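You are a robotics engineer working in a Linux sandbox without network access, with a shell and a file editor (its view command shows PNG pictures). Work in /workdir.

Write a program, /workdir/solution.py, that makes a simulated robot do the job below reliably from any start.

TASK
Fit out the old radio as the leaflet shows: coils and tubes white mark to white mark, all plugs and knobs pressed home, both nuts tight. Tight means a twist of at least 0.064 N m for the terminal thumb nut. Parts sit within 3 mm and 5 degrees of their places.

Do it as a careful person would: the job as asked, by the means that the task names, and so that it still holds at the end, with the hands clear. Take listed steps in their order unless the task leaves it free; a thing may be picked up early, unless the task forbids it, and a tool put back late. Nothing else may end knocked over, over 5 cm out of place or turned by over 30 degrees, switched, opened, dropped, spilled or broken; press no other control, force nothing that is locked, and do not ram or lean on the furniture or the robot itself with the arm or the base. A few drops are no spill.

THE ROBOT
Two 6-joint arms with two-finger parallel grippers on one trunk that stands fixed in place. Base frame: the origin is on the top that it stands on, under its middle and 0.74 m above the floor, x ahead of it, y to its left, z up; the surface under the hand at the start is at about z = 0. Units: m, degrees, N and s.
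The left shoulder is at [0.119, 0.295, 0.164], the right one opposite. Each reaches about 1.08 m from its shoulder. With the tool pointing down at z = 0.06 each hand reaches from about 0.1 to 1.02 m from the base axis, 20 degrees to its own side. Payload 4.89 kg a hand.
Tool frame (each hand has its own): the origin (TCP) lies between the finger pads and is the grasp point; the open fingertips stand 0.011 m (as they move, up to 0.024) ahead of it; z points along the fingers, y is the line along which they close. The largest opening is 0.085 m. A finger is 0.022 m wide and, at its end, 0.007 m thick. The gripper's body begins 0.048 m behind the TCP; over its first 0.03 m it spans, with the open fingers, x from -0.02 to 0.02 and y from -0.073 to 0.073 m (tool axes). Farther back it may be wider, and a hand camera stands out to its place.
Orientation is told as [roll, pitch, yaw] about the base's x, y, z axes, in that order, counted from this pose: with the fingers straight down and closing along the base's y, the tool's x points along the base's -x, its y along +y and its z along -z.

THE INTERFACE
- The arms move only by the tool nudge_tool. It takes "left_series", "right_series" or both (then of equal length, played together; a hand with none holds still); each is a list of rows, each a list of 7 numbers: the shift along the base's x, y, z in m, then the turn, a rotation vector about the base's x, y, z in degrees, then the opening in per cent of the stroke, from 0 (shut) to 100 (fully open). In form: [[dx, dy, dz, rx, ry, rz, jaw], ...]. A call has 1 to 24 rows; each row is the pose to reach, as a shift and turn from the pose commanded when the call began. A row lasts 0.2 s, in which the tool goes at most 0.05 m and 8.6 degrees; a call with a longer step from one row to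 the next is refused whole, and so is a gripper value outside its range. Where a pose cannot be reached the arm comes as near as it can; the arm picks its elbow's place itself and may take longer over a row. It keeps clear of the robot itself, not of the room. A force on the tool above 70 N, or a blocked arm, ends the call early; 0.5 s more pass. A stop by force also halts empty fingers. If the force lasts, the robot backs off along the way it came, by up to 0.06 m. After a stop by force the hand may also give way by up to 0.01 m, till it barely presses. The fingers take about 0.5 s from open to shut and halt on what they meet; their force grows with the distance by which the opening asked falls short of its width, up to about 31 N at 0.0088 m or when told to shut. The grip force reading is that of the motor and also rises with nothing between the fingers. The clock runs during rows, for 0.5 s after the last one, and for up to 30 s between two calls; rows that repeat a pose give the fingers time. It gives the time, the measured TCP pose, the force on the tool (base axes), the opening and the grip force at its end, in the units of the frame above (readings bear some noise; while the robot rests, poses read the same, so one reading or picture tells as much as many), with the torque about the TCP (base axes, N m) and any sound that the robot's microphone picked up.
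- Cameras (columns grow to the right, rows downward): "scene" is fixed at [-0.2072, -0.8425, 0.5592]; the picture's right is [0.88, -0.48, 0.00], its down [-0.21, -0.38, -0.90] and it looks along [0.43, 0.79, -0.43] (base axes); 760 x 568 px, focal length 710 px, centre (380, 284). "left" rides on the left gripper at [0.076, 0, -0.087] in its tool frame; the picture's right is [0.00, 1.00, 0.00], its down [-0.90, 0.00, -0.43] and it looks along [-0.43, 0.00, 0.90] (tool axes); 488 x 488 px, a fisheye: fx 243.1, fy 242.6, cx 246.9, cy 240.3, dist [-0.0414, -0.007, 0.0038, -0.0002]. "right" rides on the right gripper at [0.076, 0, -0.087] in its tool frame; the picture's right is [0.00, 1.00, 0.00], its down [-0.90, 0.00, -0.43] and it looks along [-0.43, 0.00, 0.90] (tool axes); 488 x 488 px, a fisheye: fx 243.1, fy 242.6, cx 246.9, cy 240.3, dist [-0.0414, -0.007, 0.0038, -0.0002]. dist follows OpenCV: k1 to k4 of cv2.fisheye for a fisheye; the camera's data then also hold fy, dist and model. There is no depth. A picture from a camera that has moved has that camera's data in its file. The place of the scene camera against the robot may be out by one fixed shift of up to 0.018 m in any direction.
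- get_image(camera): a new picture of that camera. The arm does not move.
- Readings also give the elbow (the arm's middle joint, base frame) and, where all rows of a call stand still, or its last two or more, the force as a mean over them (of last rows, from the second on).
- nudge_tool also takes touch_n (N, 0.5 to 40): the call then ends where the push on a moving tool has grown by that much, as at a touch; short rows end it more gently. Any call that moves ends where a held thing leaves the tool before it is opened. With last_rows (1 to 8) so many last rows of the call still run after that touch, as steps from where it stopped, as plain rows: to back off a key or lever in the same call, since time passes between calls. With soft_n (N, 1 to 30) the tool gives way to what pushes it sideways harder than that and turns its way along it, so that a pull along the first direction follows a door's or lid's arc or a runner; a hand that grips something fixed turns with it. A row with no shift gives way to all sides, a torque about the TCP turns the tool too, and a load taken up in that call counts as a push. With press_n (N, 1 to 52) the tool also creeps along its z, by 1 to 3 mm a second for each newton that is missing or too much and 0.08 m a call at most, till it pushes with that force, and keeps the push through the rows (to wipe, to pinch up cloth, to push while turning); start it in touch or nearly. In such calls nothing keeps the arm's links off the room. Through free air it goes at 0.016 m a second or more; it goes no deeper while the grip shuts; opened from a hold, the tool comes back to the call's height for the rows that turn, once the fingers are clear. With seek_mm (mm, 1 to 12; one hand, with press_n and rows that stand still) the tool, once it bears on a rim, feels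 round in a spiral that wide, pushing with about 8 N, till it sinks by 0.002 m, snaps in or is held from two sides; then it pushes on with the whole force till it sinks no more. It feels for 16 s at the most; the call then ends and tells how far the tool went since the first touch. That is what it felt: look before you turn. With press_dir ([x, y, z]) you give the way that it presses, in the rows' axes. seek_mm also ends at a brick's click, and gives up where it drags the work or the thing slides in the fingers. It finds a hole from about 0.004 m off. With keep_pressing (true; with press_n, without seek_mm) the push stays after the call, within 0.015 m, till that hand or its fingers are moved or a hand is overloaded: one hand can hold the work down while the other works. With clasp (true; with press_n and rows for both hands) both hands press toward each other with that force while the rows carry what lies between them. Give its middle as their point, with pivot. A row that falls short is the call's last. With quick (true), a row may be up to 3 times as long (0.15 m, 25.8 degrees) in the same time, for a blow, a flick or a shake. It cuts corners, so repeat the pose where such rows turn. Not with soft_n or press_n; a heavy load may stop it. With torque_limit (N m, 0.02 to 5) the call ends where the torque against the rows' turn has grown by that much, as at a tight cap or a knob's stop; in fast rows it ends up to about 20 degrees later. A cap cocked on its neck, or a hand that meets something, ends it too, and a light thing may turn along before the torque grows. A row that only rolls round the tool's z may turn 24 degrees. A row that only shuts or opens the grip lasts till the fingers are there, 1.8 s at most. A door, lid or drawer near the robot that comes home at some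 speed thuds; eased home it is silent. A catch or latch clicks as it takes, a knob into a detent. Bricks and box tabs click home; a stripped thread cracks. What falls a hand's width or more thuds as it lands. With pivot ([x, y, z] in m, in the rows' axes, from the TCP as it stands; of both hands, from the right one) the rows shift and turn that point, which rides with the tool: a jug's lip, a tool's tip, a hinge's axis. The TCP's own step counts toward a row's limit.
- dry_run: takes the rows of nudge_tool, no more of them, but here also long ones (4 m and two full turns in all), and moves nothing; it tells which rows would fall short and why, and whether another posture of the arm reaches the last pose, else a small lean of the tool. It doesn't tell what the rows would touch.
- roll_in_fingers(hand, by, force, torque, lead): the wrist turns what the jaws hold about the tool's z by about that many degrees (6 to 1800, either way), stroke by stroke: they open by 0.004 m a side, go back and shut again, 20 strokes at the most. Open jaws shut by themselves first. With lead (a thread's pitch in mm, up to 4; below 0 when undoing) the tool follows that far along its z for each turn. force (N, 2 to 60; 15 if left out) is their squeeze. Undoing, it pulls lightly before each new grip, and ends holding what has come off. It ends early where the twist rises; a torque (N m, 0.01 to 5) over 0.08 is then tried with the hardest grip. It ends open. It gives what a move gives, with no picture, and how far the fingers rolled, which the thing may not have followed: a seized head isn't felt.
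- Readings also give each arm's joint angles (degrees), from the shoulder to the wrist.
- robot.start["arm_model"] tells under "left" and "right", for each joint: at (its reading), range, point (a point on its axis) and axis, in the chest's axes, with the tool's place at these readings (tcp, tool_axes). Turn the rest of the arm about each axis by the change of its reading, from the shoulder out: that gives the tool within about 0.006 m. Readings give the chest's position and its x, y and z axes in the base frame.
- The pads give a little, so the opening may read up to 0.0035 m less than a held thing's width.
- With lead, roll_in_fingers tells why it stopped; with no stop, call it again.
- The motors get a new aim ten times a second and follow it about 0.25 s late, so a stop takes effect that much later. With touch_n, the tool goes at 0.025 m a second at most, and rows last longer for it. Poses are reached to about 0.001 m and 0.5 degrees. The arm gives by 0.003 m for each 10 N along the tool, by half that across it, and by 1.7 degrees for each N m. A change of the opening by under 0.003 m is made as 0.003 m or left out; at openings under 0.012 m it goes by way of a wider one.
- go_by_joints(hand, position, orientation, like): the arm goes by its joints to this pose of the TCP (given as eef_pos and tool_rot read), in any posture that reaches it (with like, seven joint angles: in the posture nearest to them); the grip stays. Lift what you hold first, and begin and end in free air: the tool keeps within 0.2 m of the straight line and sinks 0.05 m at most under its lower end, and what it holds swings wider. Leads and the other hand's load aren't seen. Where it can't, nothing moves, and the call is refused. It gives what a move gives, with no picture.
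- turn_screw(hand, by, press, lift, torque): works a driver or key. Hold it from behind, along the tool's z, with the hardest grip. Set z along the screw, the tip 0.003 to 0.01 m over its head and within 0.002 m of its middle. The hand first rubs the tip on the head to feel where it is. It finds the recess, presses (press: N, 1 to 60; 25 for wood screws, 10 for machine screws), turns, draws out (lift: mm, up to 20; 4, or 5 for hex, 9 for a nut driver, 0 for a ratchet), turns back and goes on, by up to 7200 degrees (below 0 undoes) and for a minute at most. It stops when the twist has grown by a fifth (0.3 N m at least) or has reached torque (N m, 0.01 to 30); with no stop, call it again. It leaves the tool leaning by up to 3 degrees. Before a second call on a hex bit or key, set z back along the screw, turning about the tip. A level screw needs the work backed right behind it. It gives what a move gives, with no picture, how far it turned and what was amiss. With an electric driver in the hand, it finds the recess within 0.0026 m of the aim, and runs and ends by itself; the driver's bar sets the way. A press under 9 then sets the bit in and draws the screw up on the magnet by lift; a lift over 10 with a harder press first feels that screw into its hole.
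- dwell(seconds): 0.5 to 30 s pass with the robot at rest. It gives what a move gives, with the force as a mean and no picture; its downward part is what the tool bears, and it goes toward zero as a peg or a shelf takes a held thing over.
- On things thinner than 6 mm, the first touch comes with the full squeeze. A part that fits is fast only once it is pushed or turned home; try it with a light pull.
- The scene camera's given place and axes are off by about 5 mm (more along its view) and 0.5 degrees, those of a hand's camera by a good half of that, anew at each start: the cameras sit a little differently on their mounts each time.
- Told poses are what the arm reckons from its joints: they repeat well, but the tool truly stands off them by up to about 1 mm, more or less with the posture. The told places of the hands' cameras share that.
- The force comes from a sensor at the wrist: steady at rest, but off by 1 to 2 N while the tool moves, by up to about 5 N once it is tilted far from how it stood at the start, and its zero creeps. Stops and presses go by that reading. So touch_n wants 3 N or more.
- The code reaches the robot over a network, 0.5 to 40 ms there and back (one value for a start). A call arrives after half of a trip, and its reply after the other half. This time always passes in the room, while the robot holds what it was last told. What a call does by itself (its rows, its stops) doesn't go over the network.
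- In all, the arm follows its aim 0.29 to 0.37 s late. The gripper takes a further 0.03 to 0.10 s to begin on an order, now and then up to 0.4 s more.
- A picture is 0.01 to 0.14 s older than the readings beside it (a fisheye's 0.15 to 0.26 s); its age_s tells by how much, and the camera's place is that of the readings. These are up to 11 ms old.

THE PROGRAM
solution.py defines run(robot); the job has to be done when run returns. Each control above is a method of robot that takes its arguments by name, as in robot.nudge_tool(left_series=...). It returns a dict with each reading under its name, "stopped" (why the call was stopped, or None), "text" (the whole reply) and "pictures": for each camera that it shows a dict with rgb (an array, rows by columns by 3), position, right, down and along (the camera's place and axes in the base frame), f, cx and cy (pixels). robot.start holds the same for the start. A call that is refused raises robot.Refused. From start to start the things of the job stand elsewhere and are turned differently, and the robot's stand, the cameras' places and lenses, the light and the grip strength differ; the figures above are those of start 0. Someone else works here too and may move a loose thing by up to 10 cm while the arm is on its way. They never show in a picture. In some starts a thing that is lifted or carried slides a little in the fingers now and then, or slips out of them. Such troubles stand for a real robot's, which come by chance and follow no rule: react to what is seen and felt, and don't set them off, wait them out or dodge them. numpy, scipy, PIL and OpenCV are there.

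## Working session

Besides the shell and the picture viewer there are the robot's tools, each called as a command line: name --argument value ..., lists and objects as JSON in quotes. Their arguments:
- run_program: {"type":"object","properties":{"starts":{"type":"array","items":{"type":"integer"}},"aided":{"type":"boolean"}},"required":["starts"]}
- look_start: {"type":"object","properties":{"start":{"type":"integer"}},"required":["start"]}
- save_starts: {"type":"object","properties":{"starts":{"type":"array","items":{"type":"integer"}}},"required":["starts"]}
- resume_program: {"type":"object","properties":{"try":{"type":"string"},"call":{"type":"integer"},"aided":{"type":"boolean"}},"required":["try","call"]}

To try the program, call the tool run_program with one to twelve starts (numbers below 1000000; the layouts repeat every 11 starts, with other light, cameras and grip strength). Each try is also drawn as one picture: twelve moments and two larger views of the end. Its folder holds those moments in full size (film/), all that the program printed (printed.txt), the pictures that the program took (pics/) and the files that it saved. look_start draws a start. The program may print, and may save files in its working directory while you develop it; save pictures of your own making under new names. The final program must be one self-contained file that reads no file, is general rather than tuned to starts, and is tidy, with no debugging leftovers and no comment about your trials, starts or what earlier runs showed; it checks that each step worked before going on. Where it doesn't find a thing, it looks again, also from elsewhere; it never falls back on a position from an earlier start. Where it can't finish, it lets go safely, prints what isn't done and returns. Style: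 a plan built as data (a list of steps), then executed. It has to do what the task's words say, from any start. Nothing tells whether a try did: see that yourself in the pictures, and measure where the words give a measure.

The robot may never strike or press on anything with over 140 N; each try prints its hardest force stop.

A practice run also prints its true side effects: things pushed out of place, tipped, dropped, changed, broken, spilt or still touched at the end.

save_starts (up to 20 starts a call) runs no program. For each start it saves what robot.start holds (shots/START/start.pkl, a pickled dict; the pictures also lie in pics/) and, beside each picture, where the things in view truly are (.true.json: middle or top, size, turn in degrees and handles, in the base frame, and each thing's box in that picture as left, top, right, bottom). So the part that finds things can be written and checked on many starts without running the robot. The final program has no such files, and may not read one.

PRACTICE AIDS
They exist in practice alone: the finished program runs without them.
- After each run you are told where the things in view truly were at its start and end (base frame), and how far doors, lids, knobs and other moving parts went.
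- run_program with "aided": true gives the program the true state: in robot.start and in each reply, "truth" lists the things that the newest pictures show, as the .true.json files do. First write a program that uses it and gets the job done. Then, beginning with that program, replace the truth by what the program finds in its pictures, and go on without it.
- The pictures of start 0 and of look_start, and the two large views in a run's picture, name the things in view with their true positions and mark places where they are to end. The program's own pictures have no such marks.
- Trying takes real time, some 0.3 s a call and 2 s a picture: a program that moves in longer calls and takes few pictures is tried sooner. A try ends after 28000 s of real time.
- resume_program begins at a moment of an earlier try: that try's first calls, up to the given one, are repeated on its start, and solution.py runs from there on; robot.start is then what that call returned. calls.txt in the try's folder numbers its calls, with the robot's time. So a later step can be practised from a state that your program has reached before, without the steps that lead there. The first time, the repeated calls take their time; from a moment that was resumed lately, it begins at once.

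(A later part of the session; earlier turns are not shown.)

```bash
cd /workdir; cat dev/c1_vision.py dev/c2_shapes.py dev/c3_kinds.py
```

```text
# ---------------------------------------------------------------------------------------------
# Pictures, and fitting a thing's edges to them
# ---------------------------------------------------------------------------------------------

class View:
    """A hand camera's picture, with where both hands were and what the robot hides in it."""

    def __init__(self, picture, hand, tools, balls, mounts):
        self.hand, self.tools, self.mounts = hand, tools, mounts
        self.rgb = np.asarray(picture["rgb"], np.uint8)
        self.tone = cv2.GaussianBlur(np.sqrt(self.rgb + np.float32(5)), (0, 0), 0.7)
        self.focal = np.array([picture["f"], picture["fy"]])
        self.middle = np.array([picture["cx"], picture["cy"]])
        self.lens = np.append(np.array(picture["dist"])[::-1], 1.0)
        self.depth = np.full(self.rgb.shape[:2], 9.0, np.float32)
        self.depth = self.behind(balls).depth

    def behind(self, balls):
        """The same view, with what lies behind the balls counted as hidden."""
        view, layer = copy.copy(self), np.full_like(self.depth, 9.0)
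        centres = apply(inverse(self.place()), balls[:, :3])
        ring = circle((0, 0, 0), 1, 14)[0]
        for i in np.argsort(-norm(centres)):
            distance, radius = norm(centres[i]), balls[i, 3]
            if distance > 1.3 * radius and centres[i, 2] > 0.2 * distance:
                rim = apply(frame(centres[i], centres[i], X), ring * 1.05 * radius - Z * radius ** 2 / distance)
                cv2.fillConvexPoly(layer, np.round(self.pixels(rim)).astype(np.int32), float(distance))
        view.depth = np.minimum(self.depth, layer)
        return view

    def place(self, carrier=None):
        """The camera's pose in the base frame, or in the tool frame of the hand named as carrier."""
        place = self.tools[self.hand] @ self.mounts[self.hand]
        return place if carrier is None else inverse(self.tools[carrier]) @ place

    def pixels(self, local):
        off_axis = np.maximum(norm(local[..., :2]), 1e-9)
        angle = np.arctan2(off_axis, local[..., 2])
        scale = angle * np.polyval(self.lens, angle ** 2) / off_axis
        return local[..., :2] * scale[..., None] * self.focal + self.middle

    def sample(self, image, pixels):
        flat = pixels.reshape(-1, 2).astype(np.float32)
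        padded = np.resize(flat, (len(flat) // 512 + 1, 512, 2))
        values = cv2.remap(image, padded, None, cv2.INTER_LINEAR)
        return values.reshape(-1, *image.shape[2:])[:len(flat)].reshape(*pixels.shape[:-1], *image.shape[2:])

    def sees(self, local):
        """Which points (camera frame) lie in the picture and are not hidden."""
        pixels = self.pixels(local)
        size = len(self.depth)
        inside = (norm(pixels - self.middle) < 0.5 * size) & (abs(pixels - size / 2).max(-1) < size / 2 - 6)
        cells = np.clip(np.round(pixels).astype(int), 0, size - 1)
        return inside & (self.depth[cells[..., 1], cells[..., 0]] > norm(local))


def circle(middle, radius, count):
    """Points on a level circle, and its direction at each."""
    angles = (np.arange(count) + 0.5) * 2 * np.pi / count
    out = np.stack([np.cos(angles), np.sin(angles), 0 * angles], -1)
    return np.add(middle, radius * out), np.cross(Z, out)


def stretch(a, b, count):
    """Points on a straight line, and its direction at each."""
    return np.linspace(a, b, count + 2)[1:-1], np.tile(unit(np.subtract(b, a)), (count, 1))


def oblong(middle, half_x, half_y, count_x, count_y):
    corners = np.add(middle, np.array([(-1, -1, 0), (1, -1, 0), (1, 1, 0), (-1, 1, 0)]) * (half_x, half_y, 0))
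    return [stretch(corners[i], corners[(i + 1) % 4], count_y if i % 2 else count_x) for i in range(4)]


def edge_rows(lines, contrast=0):
    """Rows of point, direction and contrast (+1: brighter on the left of the direction, -1: darker)."""
    return np.vstack([np.column_stack([p, d, np.full(len(p), contrast)]) for p, d in lines])


def sight_lines(points, eye):
    """Samples along the way from each point toward the eye."""
    steps = np.array([1.5, 3, 5, 8, 11, 15, 20, 26, 33, 41, 50, 60, 72, 86, 102]) / 1000
    return points[:, None] + unit(eye - points)[:, None] * steps[:, None]


def unblocked(points, eye, solids):
    """Which points the solids leave in sight."""
    lines, free = sight_lines(points, eye), np.ones(len(points), bool)
    for solid in solids:
        near = np.flatnonzero(free & (norm(points - solid.place[:3, 3]) < 0.11 + norm(solid.half)))
        free[near] = solid.distance(lines[near]).min(-1) > -0.0004
    return free


def find_edges(view, local, directions, contrast, reach):
    """Search across each expected edge: its normal, how far off the edge lies (pixels), its weight."""
    pixels = view.pixels(local)
    along = unit(view.pixels(local + 1e-4 * directions) - pixels)
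    normal = np.stack([-along[:, 1], along[:, 0]], -1)
    steps = np.arange(-reach - 1.5, reach + 1.51, 0.5)
    across = pixels[:, None] + steps[:, None] * normal[:, None]
    profile = np.mean([view.sample(view.tone, across + k * along[:, None]) for k in (-0.8, 0, 0.8)], 0)
    change, steps = profile[:, :-3] - profile[:, 3:], steps[:-3] + 0.75
    strength = np.where(contrast[:, None] == 0, norm(change),
                        np.maximum(change.sum(-1) * contrast[:, None], 0) / 1.7)
    middle = strength[:, 1:-1]
    peaks = (middle >= strength[:, :-2]) & (middle > strength[:, 2:])
    merit = peaks * np.minimum(middle, 2.5) * np.exp(-0.6 * (steps[1:-1] / reach) ** 2)
    best, rows = merit.argmax(1) + 1, np.arange(len(pixels))
    before, peak, after = (strength[rows, best + k] for k in (-1, 0, 1))
    offset = steps[best] + 0.25 * (before - after) / np.minimum(before - 2 * peak + after, -1e-6)
    return normal, offset, np.clip((peak - 0.35) / 0.9, 0, 1) * (merit.max(1) > 0)


def nudged(place, change):
    return place @ pose(change[:3], turn(change[3:6]))


def fit(shape, place, views, sigma, reaches=(5, 3, 2, 1.5), carrier=None, camera_sigma=None):
    """Move a shape from `place` till its edges lie on those in the views.

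    `sigma` is how far it may be off along and about its own axes. With `camera_sigma`, the first
    view's camera may be off as well. Returns the pose, the share of its edges that were found there,
    and the change to that camera.
    """
    spread = np.concatenate([sigma, np.full(6, 1e-9) if camera_sigma is None else camera_sigma]) + 1e-9
    probe = np.tile([1e-5] * 3 + [1e-2] * 3, 2)
    change, support = np.zeros(12), 0.0

    def relative(view, values):
        camera = view.place(carrier)
        if view.hand == views[0].hand:
            camera = nudged(camera, values[6:])
        return inverse(camera) @ nudged(place, values)

    for reach in reaches:
        slopes, offsets, weights = [], [], []
        for view in views:
            now = relative(view, change)
            eye = inverse(now)[:3, 3]
            edges = shape.edges(eye)
            edges = edges[view.sees(apply(now, edges[:, :3]))]
            if len(edges) == 0:
                continue
            local = apply(now, edges[:, :3])
            normal, offset, weight = find_edges(view, local, edges[:, 3:6] @ now[:3, :3].T, edges[:, 6], reach)
            pixels, slope = view.pixels(local), np.zeros((len(edges), 12))
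            for i in np.flatnonzero(spread > 1e-8):
                moved = view.pixels(apply(relative(view, change + probe * np.eye(12)[i]), edges[:, :3]))
                slope[:, i] = ((moved - pixels) * normal).sum(-1) / probe[i] * spread[i]
            slopes.append(slope)
            offsets.append(offset)
            weights.append(weight)
        if sum(map(len, offsets)) < 12:
            return place, 0.0, np.zeros(6)
        slope, offset, weight = np.vstack(slopes), np.concatenate(offsets), np.concatenate(weights)
        step = np.zeros(12)
        for width in (1.0, 0.7, 0.5, 0.4, 0.4, 0.4):
            trust = weight / (1 + ((offset - slope @ step) / (width * reach)) ** 2) ** 2 / reach
            step = np.linalg.solve(slope.T @ (slope * trust[:, None]) + np.eye(12),
                                   slope.T @ (trust * offset) - change / spread)
        change += step * spread
        support = float(np.mean(weight * np.exp(-0.5 * ((offset - slope @ step) / 0.8) ** 2)))
    return nudged(place, change), support, change[6:]


# ---------------------------------------------------------------------------------------------
# The shapes of the radio and its parts (tables in mm)
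# ---------------------------------------------------------------------------------------------

class Turned:
    """A round body about an upright axis, given by its outline as (height, radius) pairs."""

    def __init__(self, outline, at=(0, 0), spacing=2.5):
        self.heights, self.radii = np.array(outline, float).T * MM
        low, high = self.heights[0], self.heights[-1]
        self.foot = np.append(at, 0) * MM
        self.place = pose(self.foot + Z * (low + high) / 2)
        self.half = np.array([self.radii.max(), self.radii.max(), (high - low) / 2])
        self.stations = np.array([
            (z0 + (z1 - z0) * share, r0 + (r1 - r0) * share, (r1 - r0) / (z1 - z0))
            for (z0, r0), (z1, r1) in zip(outline, outline[1:]) if z1 > z0
            for share in np.linspace(0, 1, int((z1 - z0) / spacing) + 3)[1:-1]]) * (MM, MM, 1)

    def radius(self, height):
        return np.interp(height, self.heights, self.radii)

    def distance(self, points):
        local = (points - self.place[:3, 3]) @ self.place[:3, :3]
        radius = self.radius(local[..., 2] + self.heights[0] + self.half[2])
        over = np.stack([norm(local[..., :2]) - radius, abs(local[..., 2]) - self.half[2]], -1)
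        return norm(np.maximum(over, 0)) + np.minimum(over.max(-1), 0)

    def ring(self, height, radius=None, count=None):
        radius = self.radius(height * MM) if radius is None else radius * MM
        return circle(self.foot + Z * height * MM, radius, count or int(12 + radius / MM))

    def contour(self, eye):
        """Its outline as seen from the eye; rows of stretches that have none hold NaN."""
        eye = eye - self.foot
        height, radius, slope = np.tile(self.stations, (2, 1)).T
        cosine = (radius + slope * (eye[2] - height)) / max(norm(eye[:2]), 1e-6)
        swing = np.arccos(np.where(abs(cosine) < 0.95, cosine, np.nan)) * np.repeat([1, -1], len(self.stations))
        angle = np.arctan2(eye[1], eye[0]) + swing
        out = np.stack([np.cos(angle), np.sin(angle), 0 * angle], -1)
        return self.foot + radius[:, None] * out + height[:, None] * Z, unit(slope[:, None] * out + Z)


class Shape:
    """Bodies that hide what lies behind them, and the edges that show on them."""

    def __init__(self, bodies, *marks):
        self.bodies, self.marks = bodies, np.vstack(marks)

    def lines(self, eye):
        contours = [edge_rows([body.contour(eye)]) for body in self.bodies if isinstance(body, Turned)]
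        return np.vstack([self.marks] + contours)

    def edges(self, eye):
        lines = self.lines(eye)
        lines = lines[np.isfinite(lines[:, 0])]
        return lines[unblocked(lines[:, :3], eye, self.bodies)]


BOARD, SOCKET_TOP = (180, 88, 25), 41
SOCKETS = [((i - 2.5) * 56, 52) for i in range(6)]
DRUMS = [((-128, -42), 29, 51), ((-42, -42), 29, 51), ((40, -46), 19, 39)]
POSTS, COLLAR_TOP, POST_TOP = [(100, -48), (150, -48)], 37, 48
PIN_OFFSET, PIN_LENGTH, SHAFT_LENGTH = 5.66, 14, 15
BELLY = 0.063  # where along a plug it is widest


def block(x, y, half_x, half_y, top):
    return Solid(pose(np.array((x, y, top / 2)) * MM), np.array((half_x, half_y, top / 2)) * MM)


def patch(x, y, z, half_x, half_y, count_x, count_y):
    return oblong(np.array((x, y, z)) * MM, half_x * MM, half_y * MM, count_x, count_y)


def radio_shape():
    """The radio: x runs along the row of sockets, whose white marks face -y."""
    bodies, plain, bright, dark = [block(0, 0, *BOARD)], [], [], []
    for index, (x, y) in enumerate(SOCKETS):
        bodies.append(block(x, y, 19, 19, SOCKET_TOP))
        plain += patch(x, y, SOCKET_TOP, 19, 19, 4, 4)
        bright += patch(x, y - 15.15, SOCKET_TOP + 0.1, 2.25, 4.6, 2, 2)
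        (plain if index in (0, 2, 3) else bright).extend(patch(x, y - 29, BOARD[2] + 0.3, 16.3, 6.5, 5, 3))
        for u, (v, radius) in itertools.product((-1, 1), ((-1, 1.8), (1, 1.5))):
            hole = np.array((x + u * PIN_OFFSET, y + v * PIN_OFFSET, SOCKET_TOP))
            dark.append(circle(hole * MM, radius * MM, 4))
    for at, radius, top in DRUMS:
        drum = Turned([(27, radius), (top, radius)], at, 7)
        bodies += [drum, Turned([(top, 3), (top + SHAFT_LENGTH - 2, 3)], at, 4)]
        plain.append(drum.ring(top, count=30))
    for x, y in POSTS:
        post = Turned([(BOARD[2], 8.9), (28, 8.9), (28, 7), (COLLAR_TOP, 7)], (x, y), 20)
        bodies += [post, Turned([(COLLAR_TOP, 2.2), (POST_TOP - 2, 2.2)], (x, y), 4)]
        plain += [post.ring(BOARD[2], count=10), post.ring(COLLAR_TOP, count=10)]
        bright += patch(x, y - 22.1, BOARD[2] + 0.3, 14.7, 6.2, 5, 3)
    return Shape(bodies, edge_rows(plain), edge_rows(bright, 1), edge_rows(dark, -1))


def round_shape(outline, rings):
    body = Turned(outline)
    return Shape([body], edge_rows([body.ring(*ring) for ring in rings]))


def keyed(shape):
    """A coil or tube with its pins and its white mark, which faces +x; z runs up from its foot."""
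    pins = [Turned([(-PIN_LENGTH, 0.7), (2.5 - PIN_LENGTH, radius), (0, radius)],
                   (u * PIN_OFFSET, v * PIN_OFFSET), 2)
            for (u, radius), v in itertools.product(((1, 1.8), (-1, 1.3)), (-1, 1))]
    out = shape.bodies[0].radii[0] / MM + 0.2
    corners = np.array([(out, y, z) for y, z in ((2.9, 1), (2.9, 16.4), (-2.9, 16.4), (-2.9, 1))]) * MM
    mark = [stretch(a, b, count) for a, b, count in zip(corners, corners[1:], (7, 2, 7))]
    return Shape(shape.bodies + pins, shape.marks, edge_rows(mark, 1))


RADIO = radio_shape()
HOLDER = Shape([block(0, 0, 86, 60, 20)], edge_rows(patch(0, 0, 20, 86, 60, 16, 12)))
LEAFLET = [Solid(pose(axes=turn(Y * 30)) @ pose((0.04, 0, 0.153)), np.array((0.044, 0.216, 0.156)))]
COIL = round_shape([(0, 15.8), (22.5, 15.8), (22.5, 16.5), (57.5, 16.5), (57.5, 15.8), (62.3, 15.8),
                    (62.3, 18), (65.7, 18)], [(0,), (22.5, 16.5), (57.5, 16.5), (62.3, 18), (65.7,)])
TUBE = round_shape([(0, 15), (24, 15), (24, 12.4), (34, 14.4), (43.2, 16), (52, 17.3), (60, 18.4), (66, 18.3),
                    (72, 16.2), (78, 11.8), (84, 11.3), (89, 7), (91, 0)], [(0,), (24, 15), (43.2,)])
DIAL = round_shape([(0, 35), (1.6, 35), (10, 17.3), (23, 17.3), (25, 15.3)], [(1.6, 35, 60), (25, 15.3, 30)])
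KNOB = round_shape([(0, 21), (1, 21), (8, 11.6), (23, 11.6), (25, 10.2)], [(1, 21, 50), (25, 10.2, 30)])
NUT = round_shape([(0, 8.8), (10.8, 8.8)], [(0,), (10.8,), (10.8, 2.3, 8)])


# ---------------------------------------------------------------------------------------------
# Colours, and how each thing looks from above
# ---------------------------------------------------------------------------------------------

# Middle and spread of log(red / green), log(blue / green) and log(green), each counted from the mat's.
TINTS = {
    "mat": ((0.0, 0.0, -0.1), (0.07, 0.07, 0.45)),
    "red": ((1.2, 0.0, -0.5), (0.33, 0.3, 0.9)),
    "green": ((-0.52, -0.33, 0.05), (0.22, 0.22, 0.7)),
    "brown": ((0.56, -0.07, -0.4), (0.18, 0.17, 0.6)),
    "amber": ((0.38, -0.6, 0.0), (0.16, 0.33, 0.8)),
    "glass": ((0.17, 0.15, 0.15), (0.08, 0.08, 0.5)),
    "black": ((0.23, 0.08, -0.95), (0.1, 0.11, 0.5)),
    "wood": ((0.38, -0.15, 0.4), (0.11, 0.11, 0.4)),
    "board": ((0.5, 0.08, -0.2), (0.22, 0.14, 0.8)),
    "paper": ((0.22, 0.07, 0.55), (0.09, 0.11, 0.35)),
}


def bar(low, high, outer, inner=-1):
    """A region (mm) from low to high along a thing and, on both sides, from inner to outer across it."""
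    return lambda u, v: (u > low) & (u < high) & (abs(v) < outer) & (abs(v) > inner)


def band(inner, outer):
    return lambda u, v: (np.hypot(u, v) >= inner) & (np.hypot(u, v) < outer)


def coil_look(tint):
    return [(tint, bar(-8, 22, 12), 0.6), ("brown", bar(-30, -13, 11), 0.3), ("mat", bar(-30, 30, 29, 23), 0.1)]


def tube_look(base, bulb):
    return [(base, bar(-44, -23, 11), 0.3), (bulb, bar(1, 37, 11), 0.4), ("thing", bar(-44, 40, 11), 0.15),
            ("mat", bar(-44, 30, 29, 23), 0.15)]


RADIO_LOOK = [("board", bar(-175, 175, 83), 0.3), ("thing", bar(-175, 175, 83), 0.4),
              ("mat", bar(-180, 180, 108, 96), 0.2), ("mat", lambda u, v: bar(-88, 88, 200, 188)(v, u), 0.1)]
HOLDER_LOOK = [("wood", bar(-83, 83, 57), 0.3), ("thing", bar(-83, 83, 57), 0.4),
               ("mat", bar(-86, 86, 74, 66), 0.15), ("mat", lambda u, v: bar(-60, 60, 100, 92)(v, u), 0.15)]
LEAFLET_LOOK = [("paper", bar(0, 10, 205), 0.3), ("thing", bar(0, 24, 205), 0.3), ("mat", bar(-12, -2, 205), 0.2),
                ("mat", bar(0, 14, 236, 216), 0.2)]


@dataclass(eq=False)
class Kind:
    """A kind of part. Held from above, its foot is `hold` mm from the TCP and the jaws stand `width`
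    mm apart; a plug lies on its side and is picked up by its base, `base` mm wide."""
    name: str
    shape: Shape
    look: list
    hold: float
    width: float
    base: float = 0

    @property
    def length(self):
        return self.shape.bodies[0].heights[-1]

    def middle(self, place):
        return apply(place, Z * self.length / 2)

    def resting(self, middle, angle, floor=0.0):
        """Its pose when it rests on a level floor."""
        if not self.base:
            return pose((*middle[:2], floor))
        axis = turn(Z * angle) @ turn(Y * -2) @ X
        return frame((*(middle[:2] - axis[:2] * self.length / 2), floor + self.base / 2 * MM), axis, Z)

    def balls(self, place):
        """Balls that cover a part of this kind."""
        radius = self.shape.bodies[0].half[0]
        if self.base:
            balls = [(0, 0, z, 1.05 * radius) for z in np.linspace(0.002, self.length - 0.01, 7)]
        else:
            balls = [(*point, 0.007) for point in circle(0.005 * Z, radius - 0.005, 14)[0]]
            balls.append((0, 0, self.length / 2, self.width / 2 * MM))
        balls = np.array(balls)
        return np.column_stack([apply(place, balls[:, :3]), balls[:, 3]])


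GREEN_COIL = Kind("green coil", COIL, coil_look("green"), 54, 35.5, 31.5)
RED_COIL = Kind("red coil", COIL, coil_look("red"), 54, 35.5, 31.5)
DETECTOR = Kind("detector tube", TUBE, tube_look("amber", "amber"), 65, 35.5, 30.2)
AMPLIFIER = Kind("amplifier tube", TUBE, tube_look("black", "glass"), 65, 35.5, 30.2)
TUNING_DIAL = Kind("tuning dial", DIAL, [("black", band(19, 32), 0.7), ("mat", band(40, 46), 0.3)], 33.5, 33.7)
FILAMENT_KNOB = Kind("filament knob", KNOB, [("black", band(11, 19), 0.55), ("mat", band(25, 31), 0.45)], 33, 24)
THUMB_NUT = Kind("thumb nut", NUT, [("thing", band(0, 7), 0.45), ("amber", band(0, 7), 0.15),
                                    ("mat", band(13, 19), 0.4)], 25.7, 18)


@dataclass(eq=False)
class Part:
    kind: Kind
    place: np.ndarray

    @property
    def middle(self):
        return self.kind.middle(self.place)
```

```bash
cd /workdir; cat dev/c4_chart.py dev/d1_grips.py dev/d2_scene.py
```

```text
# ---------------------------------------------------------------------------------------------
# Finding things on the bench
# ---------------------------------------------------------------------------------------------

CELL = 0.002


def hues(rgb):
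    level = np.log(rgb + np.float32(4))
    return level - level[..., 1:2] * np.float32((1, 0, 1))


def mat_hue(views):
    """The mat's colour for one camera: the commonest one in front of the robot."""
    points = np.mgrid[0.1:0.55:0.01, -0.5:0.5:0.01, 0:1].reshape(3, -1).T
    seen = []
    for view in views:
        local = apply(inverse(view.place()), points)
        seen.append(hues(view.sample(view.rgb, view.pixels(local[view.sees(local)])))[:, [0, 2, 1]])
    seen = np.vstack(seen)
    hue = np.median(seen, 0)
    for width in (0.15, 0.08):
        hue = np.median(seen[norm(seen[:, :2] - hue[:2]) < width], 0)
    return hue


class Chart:
    """Views laid flat on a level plane and merged: for each tint, how well each cell matches it."""

    def __init__(self, views, mats, height, low, high):
        self.low = np.array(low, float)
        xs, ys = (np.arange(a, b, CELL, dtype=np.float32) for a, b in zip(low, high))
        self.points = np.stack(np.broadcast_arrays(xs[:, None], ys[None], np.float32(height)), -1)
        self.tints = {name: np.zeros(self.points.shape[:2], np.float32) for name in TINTS}
        total = np.full(self.points.shape[:2], 1e-9, np.float32)
        for view in views:
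            local = apply(inverse(view.place()), self.points).astype(np.float32)
            seen = view.sees(local)
            colour = hues(view.sample(view.rgb, view.pixels(local)))[..., [0, 2, 1]] - np.float32(mats[view.hand])
            plain = np.float32(seen & (norm(colour[..., :2]) < 0.11) & (abs(colour[..., 2]) < 0.8))[..., None]
            blurred = cv2.GaussianBlur(np.concatenate([colour * plain, plain], -1), (0, 0), 12)
            colour -= blurred[..., :3] / (blurred[..., 3:] + 0.01)
            distance = norm(local)
            steepness = (view.place()[2, 3] - height) / distance
            weight = np.float32(seen * np.maximum(steepness, 0) ** 8 / distance ** 2)
            total += weight
            for name, (middle, spread) in TINTS.items():
                off = (colour - np.float32(middle)) / np.float32(spread)
                self.tints[name] += weight * np.exp(-0.5 * np.einsum("ijk,ijk->ij", off, off))
        for tint in self.tints.values():
            tint /= total
        self.seen = total > 1e-3
        self.tints["thing"] = self.seen - self.tints["mat"]

    def erase(self, solids):
        """Blank out the cells under the solids."""
        for solid in solids:
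            level = self.points * (1, 1, 0) + Z * solid.place[2, 3]
            covered = solid.distance(level) < 0.002
            for name, tint in self.tints.items():
                tint[covered] = 0.6 * (name == "mat")

    def matches(self, look, angles=(0,), count=6, least=0.35):
        """The best places for a look: score, middle and angle of each."""
        u, v = np.mgrid[-120:121, -120:121] * CELL / MM
        half = int(max(np.hypot(u, v)[region(u, v)].max() for _, region, _ in look) * MM / CELL) + 1
        u, v = np.mgrid[-half:half + 1, -half:half + 1] * CELL / MM
        best, best_angle = np.zeros((2, *self.seen.shape), np.float32)
        for angle in angles:
            cos, sin = np.cos(np.radians(angle)), np.sin(np.radians(angle))
            kernels = {}
            for name, region, weight in look:
                inside = region(u * cos + v * sin, v * cos - u * sin)
                kernels[name] = kernels.get(name, 0) + np.float32(inside * weight / inside.sum())
            score = sum(cv2.filter2D(self.tints[name], -1, kernel, borderType=cv2.BORDER_CONSTANT)
                        for name, kernel in kernels.items())
            best_angle[score > best] = angle
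            best = np.maximum(best, score)
        cells = np.argwhere((best == ndimage.maximum_filter(best, 13)) & (best > least))
        found = [(float(best[i, j]), self.low + CELL * np.array([i, j]), float(best_angle[i, j])) for i, j in cells]
        return sorted(found, key=lambda match: -match[0])[:count]


def best_views(views, point, count):
    """The views that show a point best."""
    shown = [(norm(local), i) for i, view in enumerate(views)
             for local in [apply(inverse(view.place()), point)] if view.sees(local)]
    return [views[i] for _, i in sorted(shown)[:count]]


def fit_resting(kind, place, views, floor=0.0):
    """Fit a part that rests on a floor. One end of a plug may lie on something; only several views tell."""
    if not kind.base:
        return fit(kind.shape, place, views, [0.005, 0.005, 0.0005, 0, 0, 0], (5, 4, 3, 2, 1.5))[:2]
    if len(views) > 1:
        place = fit(kind.shape, place, views, [0.004, 0.005, 0.005, 8, 5, 0], (4, 3, 2, 1.5))[0]
        level = kind.resting(kind.middle(place), heading(place[:3, 2]), floor)
        rise = BELLY * (place[2, 2] - level[2, 2])
        rise *= abs(rise) > 0.0035
        place = frame(level[:3, 3] + Z * max(-rise, 0), level[:3, 2] + Z * rise / BELLY, Z)
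    return fit(kind.shape, place, views, [0.0005, 0.005, 0.005, 8, 0.7, 0], (6, 4, 3, 2, 1.5))[:2]


def find_board(chart, views, shape, look):
    """The pose of a flat thing that stands on the bench, or None."""
    fits = []
    for score, middle, angle in chart.matches(look, range(0, 180, 3), 2, 0.5):
        near = best_views(views, (*middle, 0.02), 4)
        for half_turn in (0, 180):
            place = pose((*middle, 0), turn(Z * (angle + half_turn)))
            place, support, _ = fit(shape, place, near, [0.006, 0.006, 0.0003, 0, 0, 3], (5, 4, 3, 2, 1.5))
            fits.append((score + support, support, place))
    _, support, place = max(fits, key=lambda entry: entry[0], default=(0, 0, None))
    return place if support > 0.28 else None


def find_parts(chart, views, kind, floor=0.0):
    """What may be parts of a kind, each with its merit, the surest first."""
    found = []
    for score, middle, angle in chart.matches(kind.look, range(0, 360, 12) if kind.base else (0,), 6, 0.45):
        place = kind.resting(middle, angle, floor)
        place, support = fit_resting(kind, place, best_views(views, kind.middle(place), 4), floor)
        found.append((score + support, Part(kind, place)))
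    return sorted(found, key=lambda entry: -entry[0])


# ---------------------------------------------------------------------------------------------
# Choosing how to take hold
# ---------------------------------------------------------------------------------------------

HOVER = 0.065


@dataclass
class Grasp:
    """A way to take a part off the table; one that is not `direct` serves only to lay it elsewhere."""
    part: Part
    tool: np.ndarray
    width: float
    spare: float
    direct: bool
    hand: str = None


def side_grip(width, along=11, depth=12, roll=0, pitch=0, flip=0):
    """The tool across a plug, coming from its +x side, with the camera toward the pins."""
    axes = turn(Z * roll) @ turn(Y * pitch) @ frame((0, 0, 0), -X, -Z)[:3, :3] @ turn(Z * flip)
    return backed(pose(Z * along * MM, axes), finger_reach(width) - depth * MM)


def top_grip(kind, yaw=0, pitch=0):
    """The tool over a part's top; when it leans, the fingertips go no lower than when it is upright."""
    reach = finger_reach(kind.width * MM)
    tips = pointing_down(Z * (kind.hold * MM - reach + 0.011 * abs(np.sin(np.radians(pitch)))), yaw)
    return backed(tips @ pose(axes=turn(Y * pitch)), reach)


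def grasps(part):
    """The ways to take a part off the table, each with what speaks against it."""
    kind = part.kind
    if not kind.base:
        for yaw, pitch, spare in itertools.product(range(0, 360, 15), (0, -15, 15, -28, 28), (16, 8)):
            tool = pose(part.place[:3, 3]) @ top_grip(kind, yaw, pitch)
            yield (pitch != 0) * 8 + abs(pitch) / 10 + (spare < 16), Grasp(part, tool, kind.width * MM, spare * MM, not pitch)
        return
    level, top = frame(part.place[:3, 3], part.place[:3, 2], Z), kind.length / MM
    spots = [(11, kind.base, 0), (5, kind.base, 1), (-13, 14.5, 4)]
    spots += [(along, 2 * kind.shape.bodies[0].radius((along + np.arange(-11, 12)) * MM).max() / MM, 9)
              for along in (38, 60, top)]
    for (along, width, cost), depth, roll, pitch, flip, spare in itertools.product(
            spots, (12, 7), (0, -15, 15, -30, 30), (0, 20, -20, 40), (0, 180), (16, 8)):
        if along == 11 or (abs(pitch) < 30 and (along > 0 or (pitch == 0 and abs(roll) < 20))):
            cost += abs(roll) / 10 + abs(pitch) / 12 + flip / 180 + (depth < 12) + (spare < 16)
            tool = level @ side_grip(width * MM, along, depth, roll, pitch, flip)
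            yield cost, Grasp(part, tool, width * MM, spare * MM, along < 20)


def crowding(leeway):
    return np.inf if leeway < -0.003 else max(0, 0.007 - leeway) * 1000


def best_grasp(body, parts, suitable, failed):
    """The best grasp for any of the parts, or None.

    Only the suitable hands can go on with a part, and grasps like those that failed count as worse.
    """
    options = []
    for cost, grasp in itertools.chain(*map(grasps, parts)):
        closed, opened = (hand_balls(gap) for gap in (grasp.width, grasp.width + grasp.spare))
        if (apply(grasp.tool, closed[:, :3])[:, 2] - closed[:, 3]).min() > 0.0012:
            opened[:, :3] = apply(grasp.tool, opened[:, :3])
            for hand in HANDS:
                shift, angle = apart(body.aim[hand], grasp.tool)
                across = max(0, grasp.tool[1, 3] * (1 if hand == "right" else -1))
                alike = [apart(miss.tool, grasp.tool) for miss in failed if miss.hand == hand]
                alike = sum(max(0, 10 - off / 0.008 - swing / 6) for off, swing in alike)
                options.append((cost + 2 * shift + angle / 150 + 12 * across + alike + 12 * (hand not in suitable),
                                replace(grasp, hand=hand, direct=grasp.direct and hand in suitable), opened))
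    best, limit = None, 50
    for cost, grasp, balls in sorted(options, key=lambda option: option[0]):
        if cost > limit:
            break
        if body.arms[grasp.hand].solve(grasp.tool) is None:
            continue
        if cost + crowding(body.room.gap(balls[None], [grasp.part])[0]) < limit:
            cost += crowding(body.leeway(grasp.hand, [backed(grasp.tool, HOVER), grasp.tool],
                                         grasp.width + grasp.spare, [grasp.part]))
            if cost < limit:
                best, limit = grasp, cost
    return best


# ---------------------------------------------------------------------------------------------
# What is where
# ---------------------------------------------------------------------------------------------

BENCH = (-0.04, -0.68), (0.72, 0.72)
SURVEY = [(x, y * side) for side in (1, -1) for x, y in ((0.42, 0.38), (0.24, 0.36), (0.14, 0.15), (0.38, 0.10))]
SECOND_LOOK = [(x, y) for y in (0.45, 0.22, 0, -0.22, -0.5) for x in (0.47, 0.22)]
SURE = 1.15  # colour score plus edge support from which a part counts as found


class Scene:
    """The things on the bench, as the hand cameras show them."""

    def __init__(self, body):
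        self.body, self.room = body, body.room
        self.mounts, self.mats = dict.fromkeys(HANDS, CAMERA_MOUNT), {}
        self.radio, self.holder, self.surveyed = None, None, False
        self.loose, self.fitted, self.leaflet_foot = [], [], []
        self.room.solids["leaflet"] = [s for y in (-0.2, 0.2) for s in moved(LEAFLET, pose((0.44, y, 0)))]
        self.room.solids["other work"] = [Solid(pose((0.3, -0.85, 0)), np.array((0.4, 0.22, 0.06)))]

    def view(self, hand, picture):
        return View(picture, hand, {h: self.body.tool(h) for h in HANDS}, self.body.bare_hull(), self.mounts)

    def look(self, hand):
        self.body.rest(hand, 1)
        return self.view(hand, self.body.robot.get_image(camera=hand)["pictures"][hand])

    def past_fitted(self, view):
        """The view without what the fitted parts and the loads in the hands hide."""
        balls = [part.kind.balls(part.place) for part in self.fitted]
        balls += [np.column_stack([apply(view.tools[hand], load[:, :3]), load[:, 3]])
                  for hand, load in self.body.load.items() if load is not None]
        return view.behind(np.vstack(balls)) if balls else view

    def watch(self, spots, yaw=0.0):
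        """Views from high above those of the spots that a hand can get over."""
        views = []
        for x, y in spots:
            near = "left" if y > 0 else "right"
            for hand, swing in itertools.product((near, other(near)), (0, -45, 45, -90, 90, 180)):
                tool = pointing_down((x, y, 0.285), yaw + swing * np.sign(y or 1))
                tool = shifted(tool, -CAMERA_MOUNT[0, 3] * tool[:3, 0])
                if self.body.load[hand] is None and self.body.leeway(hand, [tool], STROKE) > 0.008:
                    try:
                        self.body.jaw[hand] = STROKE
                        self.body.travel(hand, tool)
                    except Trouble:
                        continue
                    views.append(self.past_fitted(self.look(hand)))
                    break
        return views

    def chart(self, views, height, bounds=BENCH, boards=True):
        """A chart of the views from which everything that is already known has been blanked out."""
        chart = Chart(views, self.mats, height, *bounds)
        chart.erase(self.leaflet_foot)
        for name in ("radio", "holder") if boards else ():
            chart.erase(self.room.solids.get(name, [])[:1])
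        return chart

    def find_left_wall(self, views):
        self.mats["left"] = mat_hue(views)
        chart = Chart(views, self.mats, 0, (0.2, 0.3), (0.55, 0.8))
        mat = np.flatnonzero(chart.tints["mat"].sum(0) > 0.5 * np.maximum(chart.seen.sum(0), 40))
        if len(mat):
            self.room.left_wall = chart.points[0, mat[-1], 1] + 0.04

    def find_fixtures(self, views):
        """Find the leaflet, the radio and the tube holder, as far as they are not known yet."""
        if not self.leaflet_foot:
            for _, middle, angle in self.chart(views, 0.002).matches(LEAFLET_LOOK, range(-6, 7), 1, 0.65):
                place = pose((*middle, 0), turn(Z * angle))
                self.room.solids["leaflet"], self.room.back_wall = moved(LEAFLET, place), middle[0] + 0.21
                self.leaflet_foot = [Solid(place @ pose((0.15, 0, 0)), np.array((0.15, 0.22, 0.01)))]
        if self.radio is None:
            self.set_radio(find_board(self.chart(views, 0.022), views, RADIO, RADIO_LOOK))
        if self.holder is None:
            self.holder = find_board(self.chart(views, 0.02), views, HOLDER, HOLDER_LOOK)
            self.room.solids["holder"] = [] if self.holder is None else moved(HOLDER.bodies, self.holder)

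    def set_radio(self, place):
        if place is not None and self.radio is not None:
            for part in self.fitted:
                self.put(part, place @ inverse(self.radio) @ part.place)
        if place is not None:
            self.radio, self.room.solids["radio"] = place, moved(RADIO.bodies, place)

    def put(self, part, place):
        part.place = place
        self.room.solids[part] = moved(part.kind.shape.bodies, place)

    def add(self, part, group=None):
        (self.loose if group is None else group).append(part)
        self.put(part, part.place)

    def forget(self, part):
        self.room.solids.pop(part, None)
        self.loose = [known for known in self.loose if known is not part]

    def missing(self, wanted):
        kinds = list(wanted)
        for part in self.loose:
            if part.kind in kinds:
                kinds.remove(part.kind)
        return kinds

    def find_loose(self, views, wanted):
        """Add those of the wanted parts that are not known yet and that the views show."""
        if not self.missing(wanted):
            return
        charts = {True: self.chart(views, 0.018), False: self.chart(views, 0.005)}
        blanked = []
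        for kind in dict.fromkeys(self.missing(wanted)):
            for part in self.loose:
                for chart in charts.values() if part not in blanked else ():
                    chart.erase([Solid(pose(b[:3]), np.full(3, b[3] + 0.002), True) for b in part.kind.balls(part.place)])
            blanked = list(self.loose)
            for merit, part in find_parts(charts[bool(kind.base)], views, kind):
                crowded = any(known.kind is kind and norm(known.middle - part.middle) < 0.8 * kind.width * MM
                              for known in self.loose)
                if merit > SURE and kind in self.missing(wanted) and not crowded:
                    self.add(part)

    def calibrate(self, hand, views):
        """Learn how the hand's camera sits on its mount by turning it above the radio."""
        for height, yaw in itertools.product((0.14, 0.19), sorted(range(-180, 180, 15), key=abs)):
            tools = [pointing_down((*self.radio[:2, 3], height), yaw + swing) for swing in (-90, 0, 90)]
            if self.body.leeway(hand, tools, STROKE) > 0.015:
                break
        self.body.travel(hand, tools[0], tools[1:])
        close = [self.look(hand)]
        for _ in tools[1:]:
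            self.body.spin(hand, -90)
            close.append(self.look(hand))
        far = best_views([view for view in views if view.hand == hand], self.radio[:3, 3], 3)
        place, support, change = fit(RADIO, self.radio, close + far, [0.004, 0.004, 0.0003, 0.1, 0.1, 1],
                                     (7, 5, 4, 3, 2, 1.5, 1.5), camera_sigma=[0.004] * 3 + [0.6] * 3)
        if support < 0.4:
            raise Trouble("the radio is not where it was seen")
        self.mounts[hand] = nudged(self.mounts[hand], change)
        self.set_radio(place)

    def survey(self, wanted):
        """Look over the whole bench, calibrate the cameras and find everything."""
        self.radio = None
        views = [self.look(hand) for hand in HANDS] + self.watch(SURVEY[:2])
        self.find_left_wall([view for view in views if view.hand == "left"])
        for spots, yaw in ((SURVEY[2:], 0), (SECOND_LOOK, 90)):
            if self.radio is None or self.holder is None or not self.leaflet_foot:
                views += self.watch(spots, yaw)
                self.mats = {hand: mat_hue([view for view in views if view.hand == hand]) for hand in HANDS}
                self.find_fixtures(views)
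        if self.radio is None:
            raise Trouble("the radio was not found")
        for hand in reversed(HANDS):
            self.calibrate(hand, views)
        self.find_loose(views, wanted)
        self.surveyed = True
        if self.missing(wanted):
            self.search(wanted)

    def find_radio(self):
        views = self.watch(SURVEY)
        self.set_radio(find_board(self.chart(views, 0.022, boards=False), views, RADIO, RADIO_LOOK))

    def search(self, wanted, near=None):
        """Look again for the wanted parts that are not known: near a spot first, then everywhere."""
        if near is not None:
            x, y = np.clip(near[0], 0.16, 0.47), np.clip(near[1], -0.52, 0.42)
            self.find_loose(self.watch([(x, y - 0.05), (x + 0.02, y + 0.05)]), wanted)
        views = []
        for spots, yaw in ((SURVEY, 0), (SECOND_LOOK, 90)):
            if self.missing(wanted):
                views += self.watch(spots, yaw)
                for part in self.loose:
                    self.forget(part)
                self.find_loose(views, wanted)

    def confirm(self, part, view):
        """Check a part in a close view and correct its place; false if it is no longer there."""
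        kind, view = part.kind, self.past_fitted(view)
        floor = 0.0 if kind.base else part.place[2, 3]
        place, support = fit_resting(kind, part.place, [view], floor)
        middle = kind.middle(place)
        chart = Chart([view], self.mats, middle[2] if kind.base else floor + 0.005, middle[:2] - 0.08, middle[:2] + 0.08)
        score = max([score for score, at, _ in chart.matches(kind.look, [heading(place[:3, 2])])
                     if norm(at - middle[:2]) < 0.02], default=0)
        there = support > 0.6 or (support > 0.3 and score > 0.5)
        if there:
            self.put(part, place)
        return there

    def refit_radio(self, view):
        """Correct the radio's place in a close view; false if it is no longer there."""
        place, support, _ = fit(RADIO, self.radio, [self.past_fitted(view)],
                                [0.003, 0.003, 0.0007, 0.1, 0.1, 0.4], (5, 3, 2, 1.5, 1.5))
        if support > 0.3:
            self.set_radio(place)
        return support > 0.3
```

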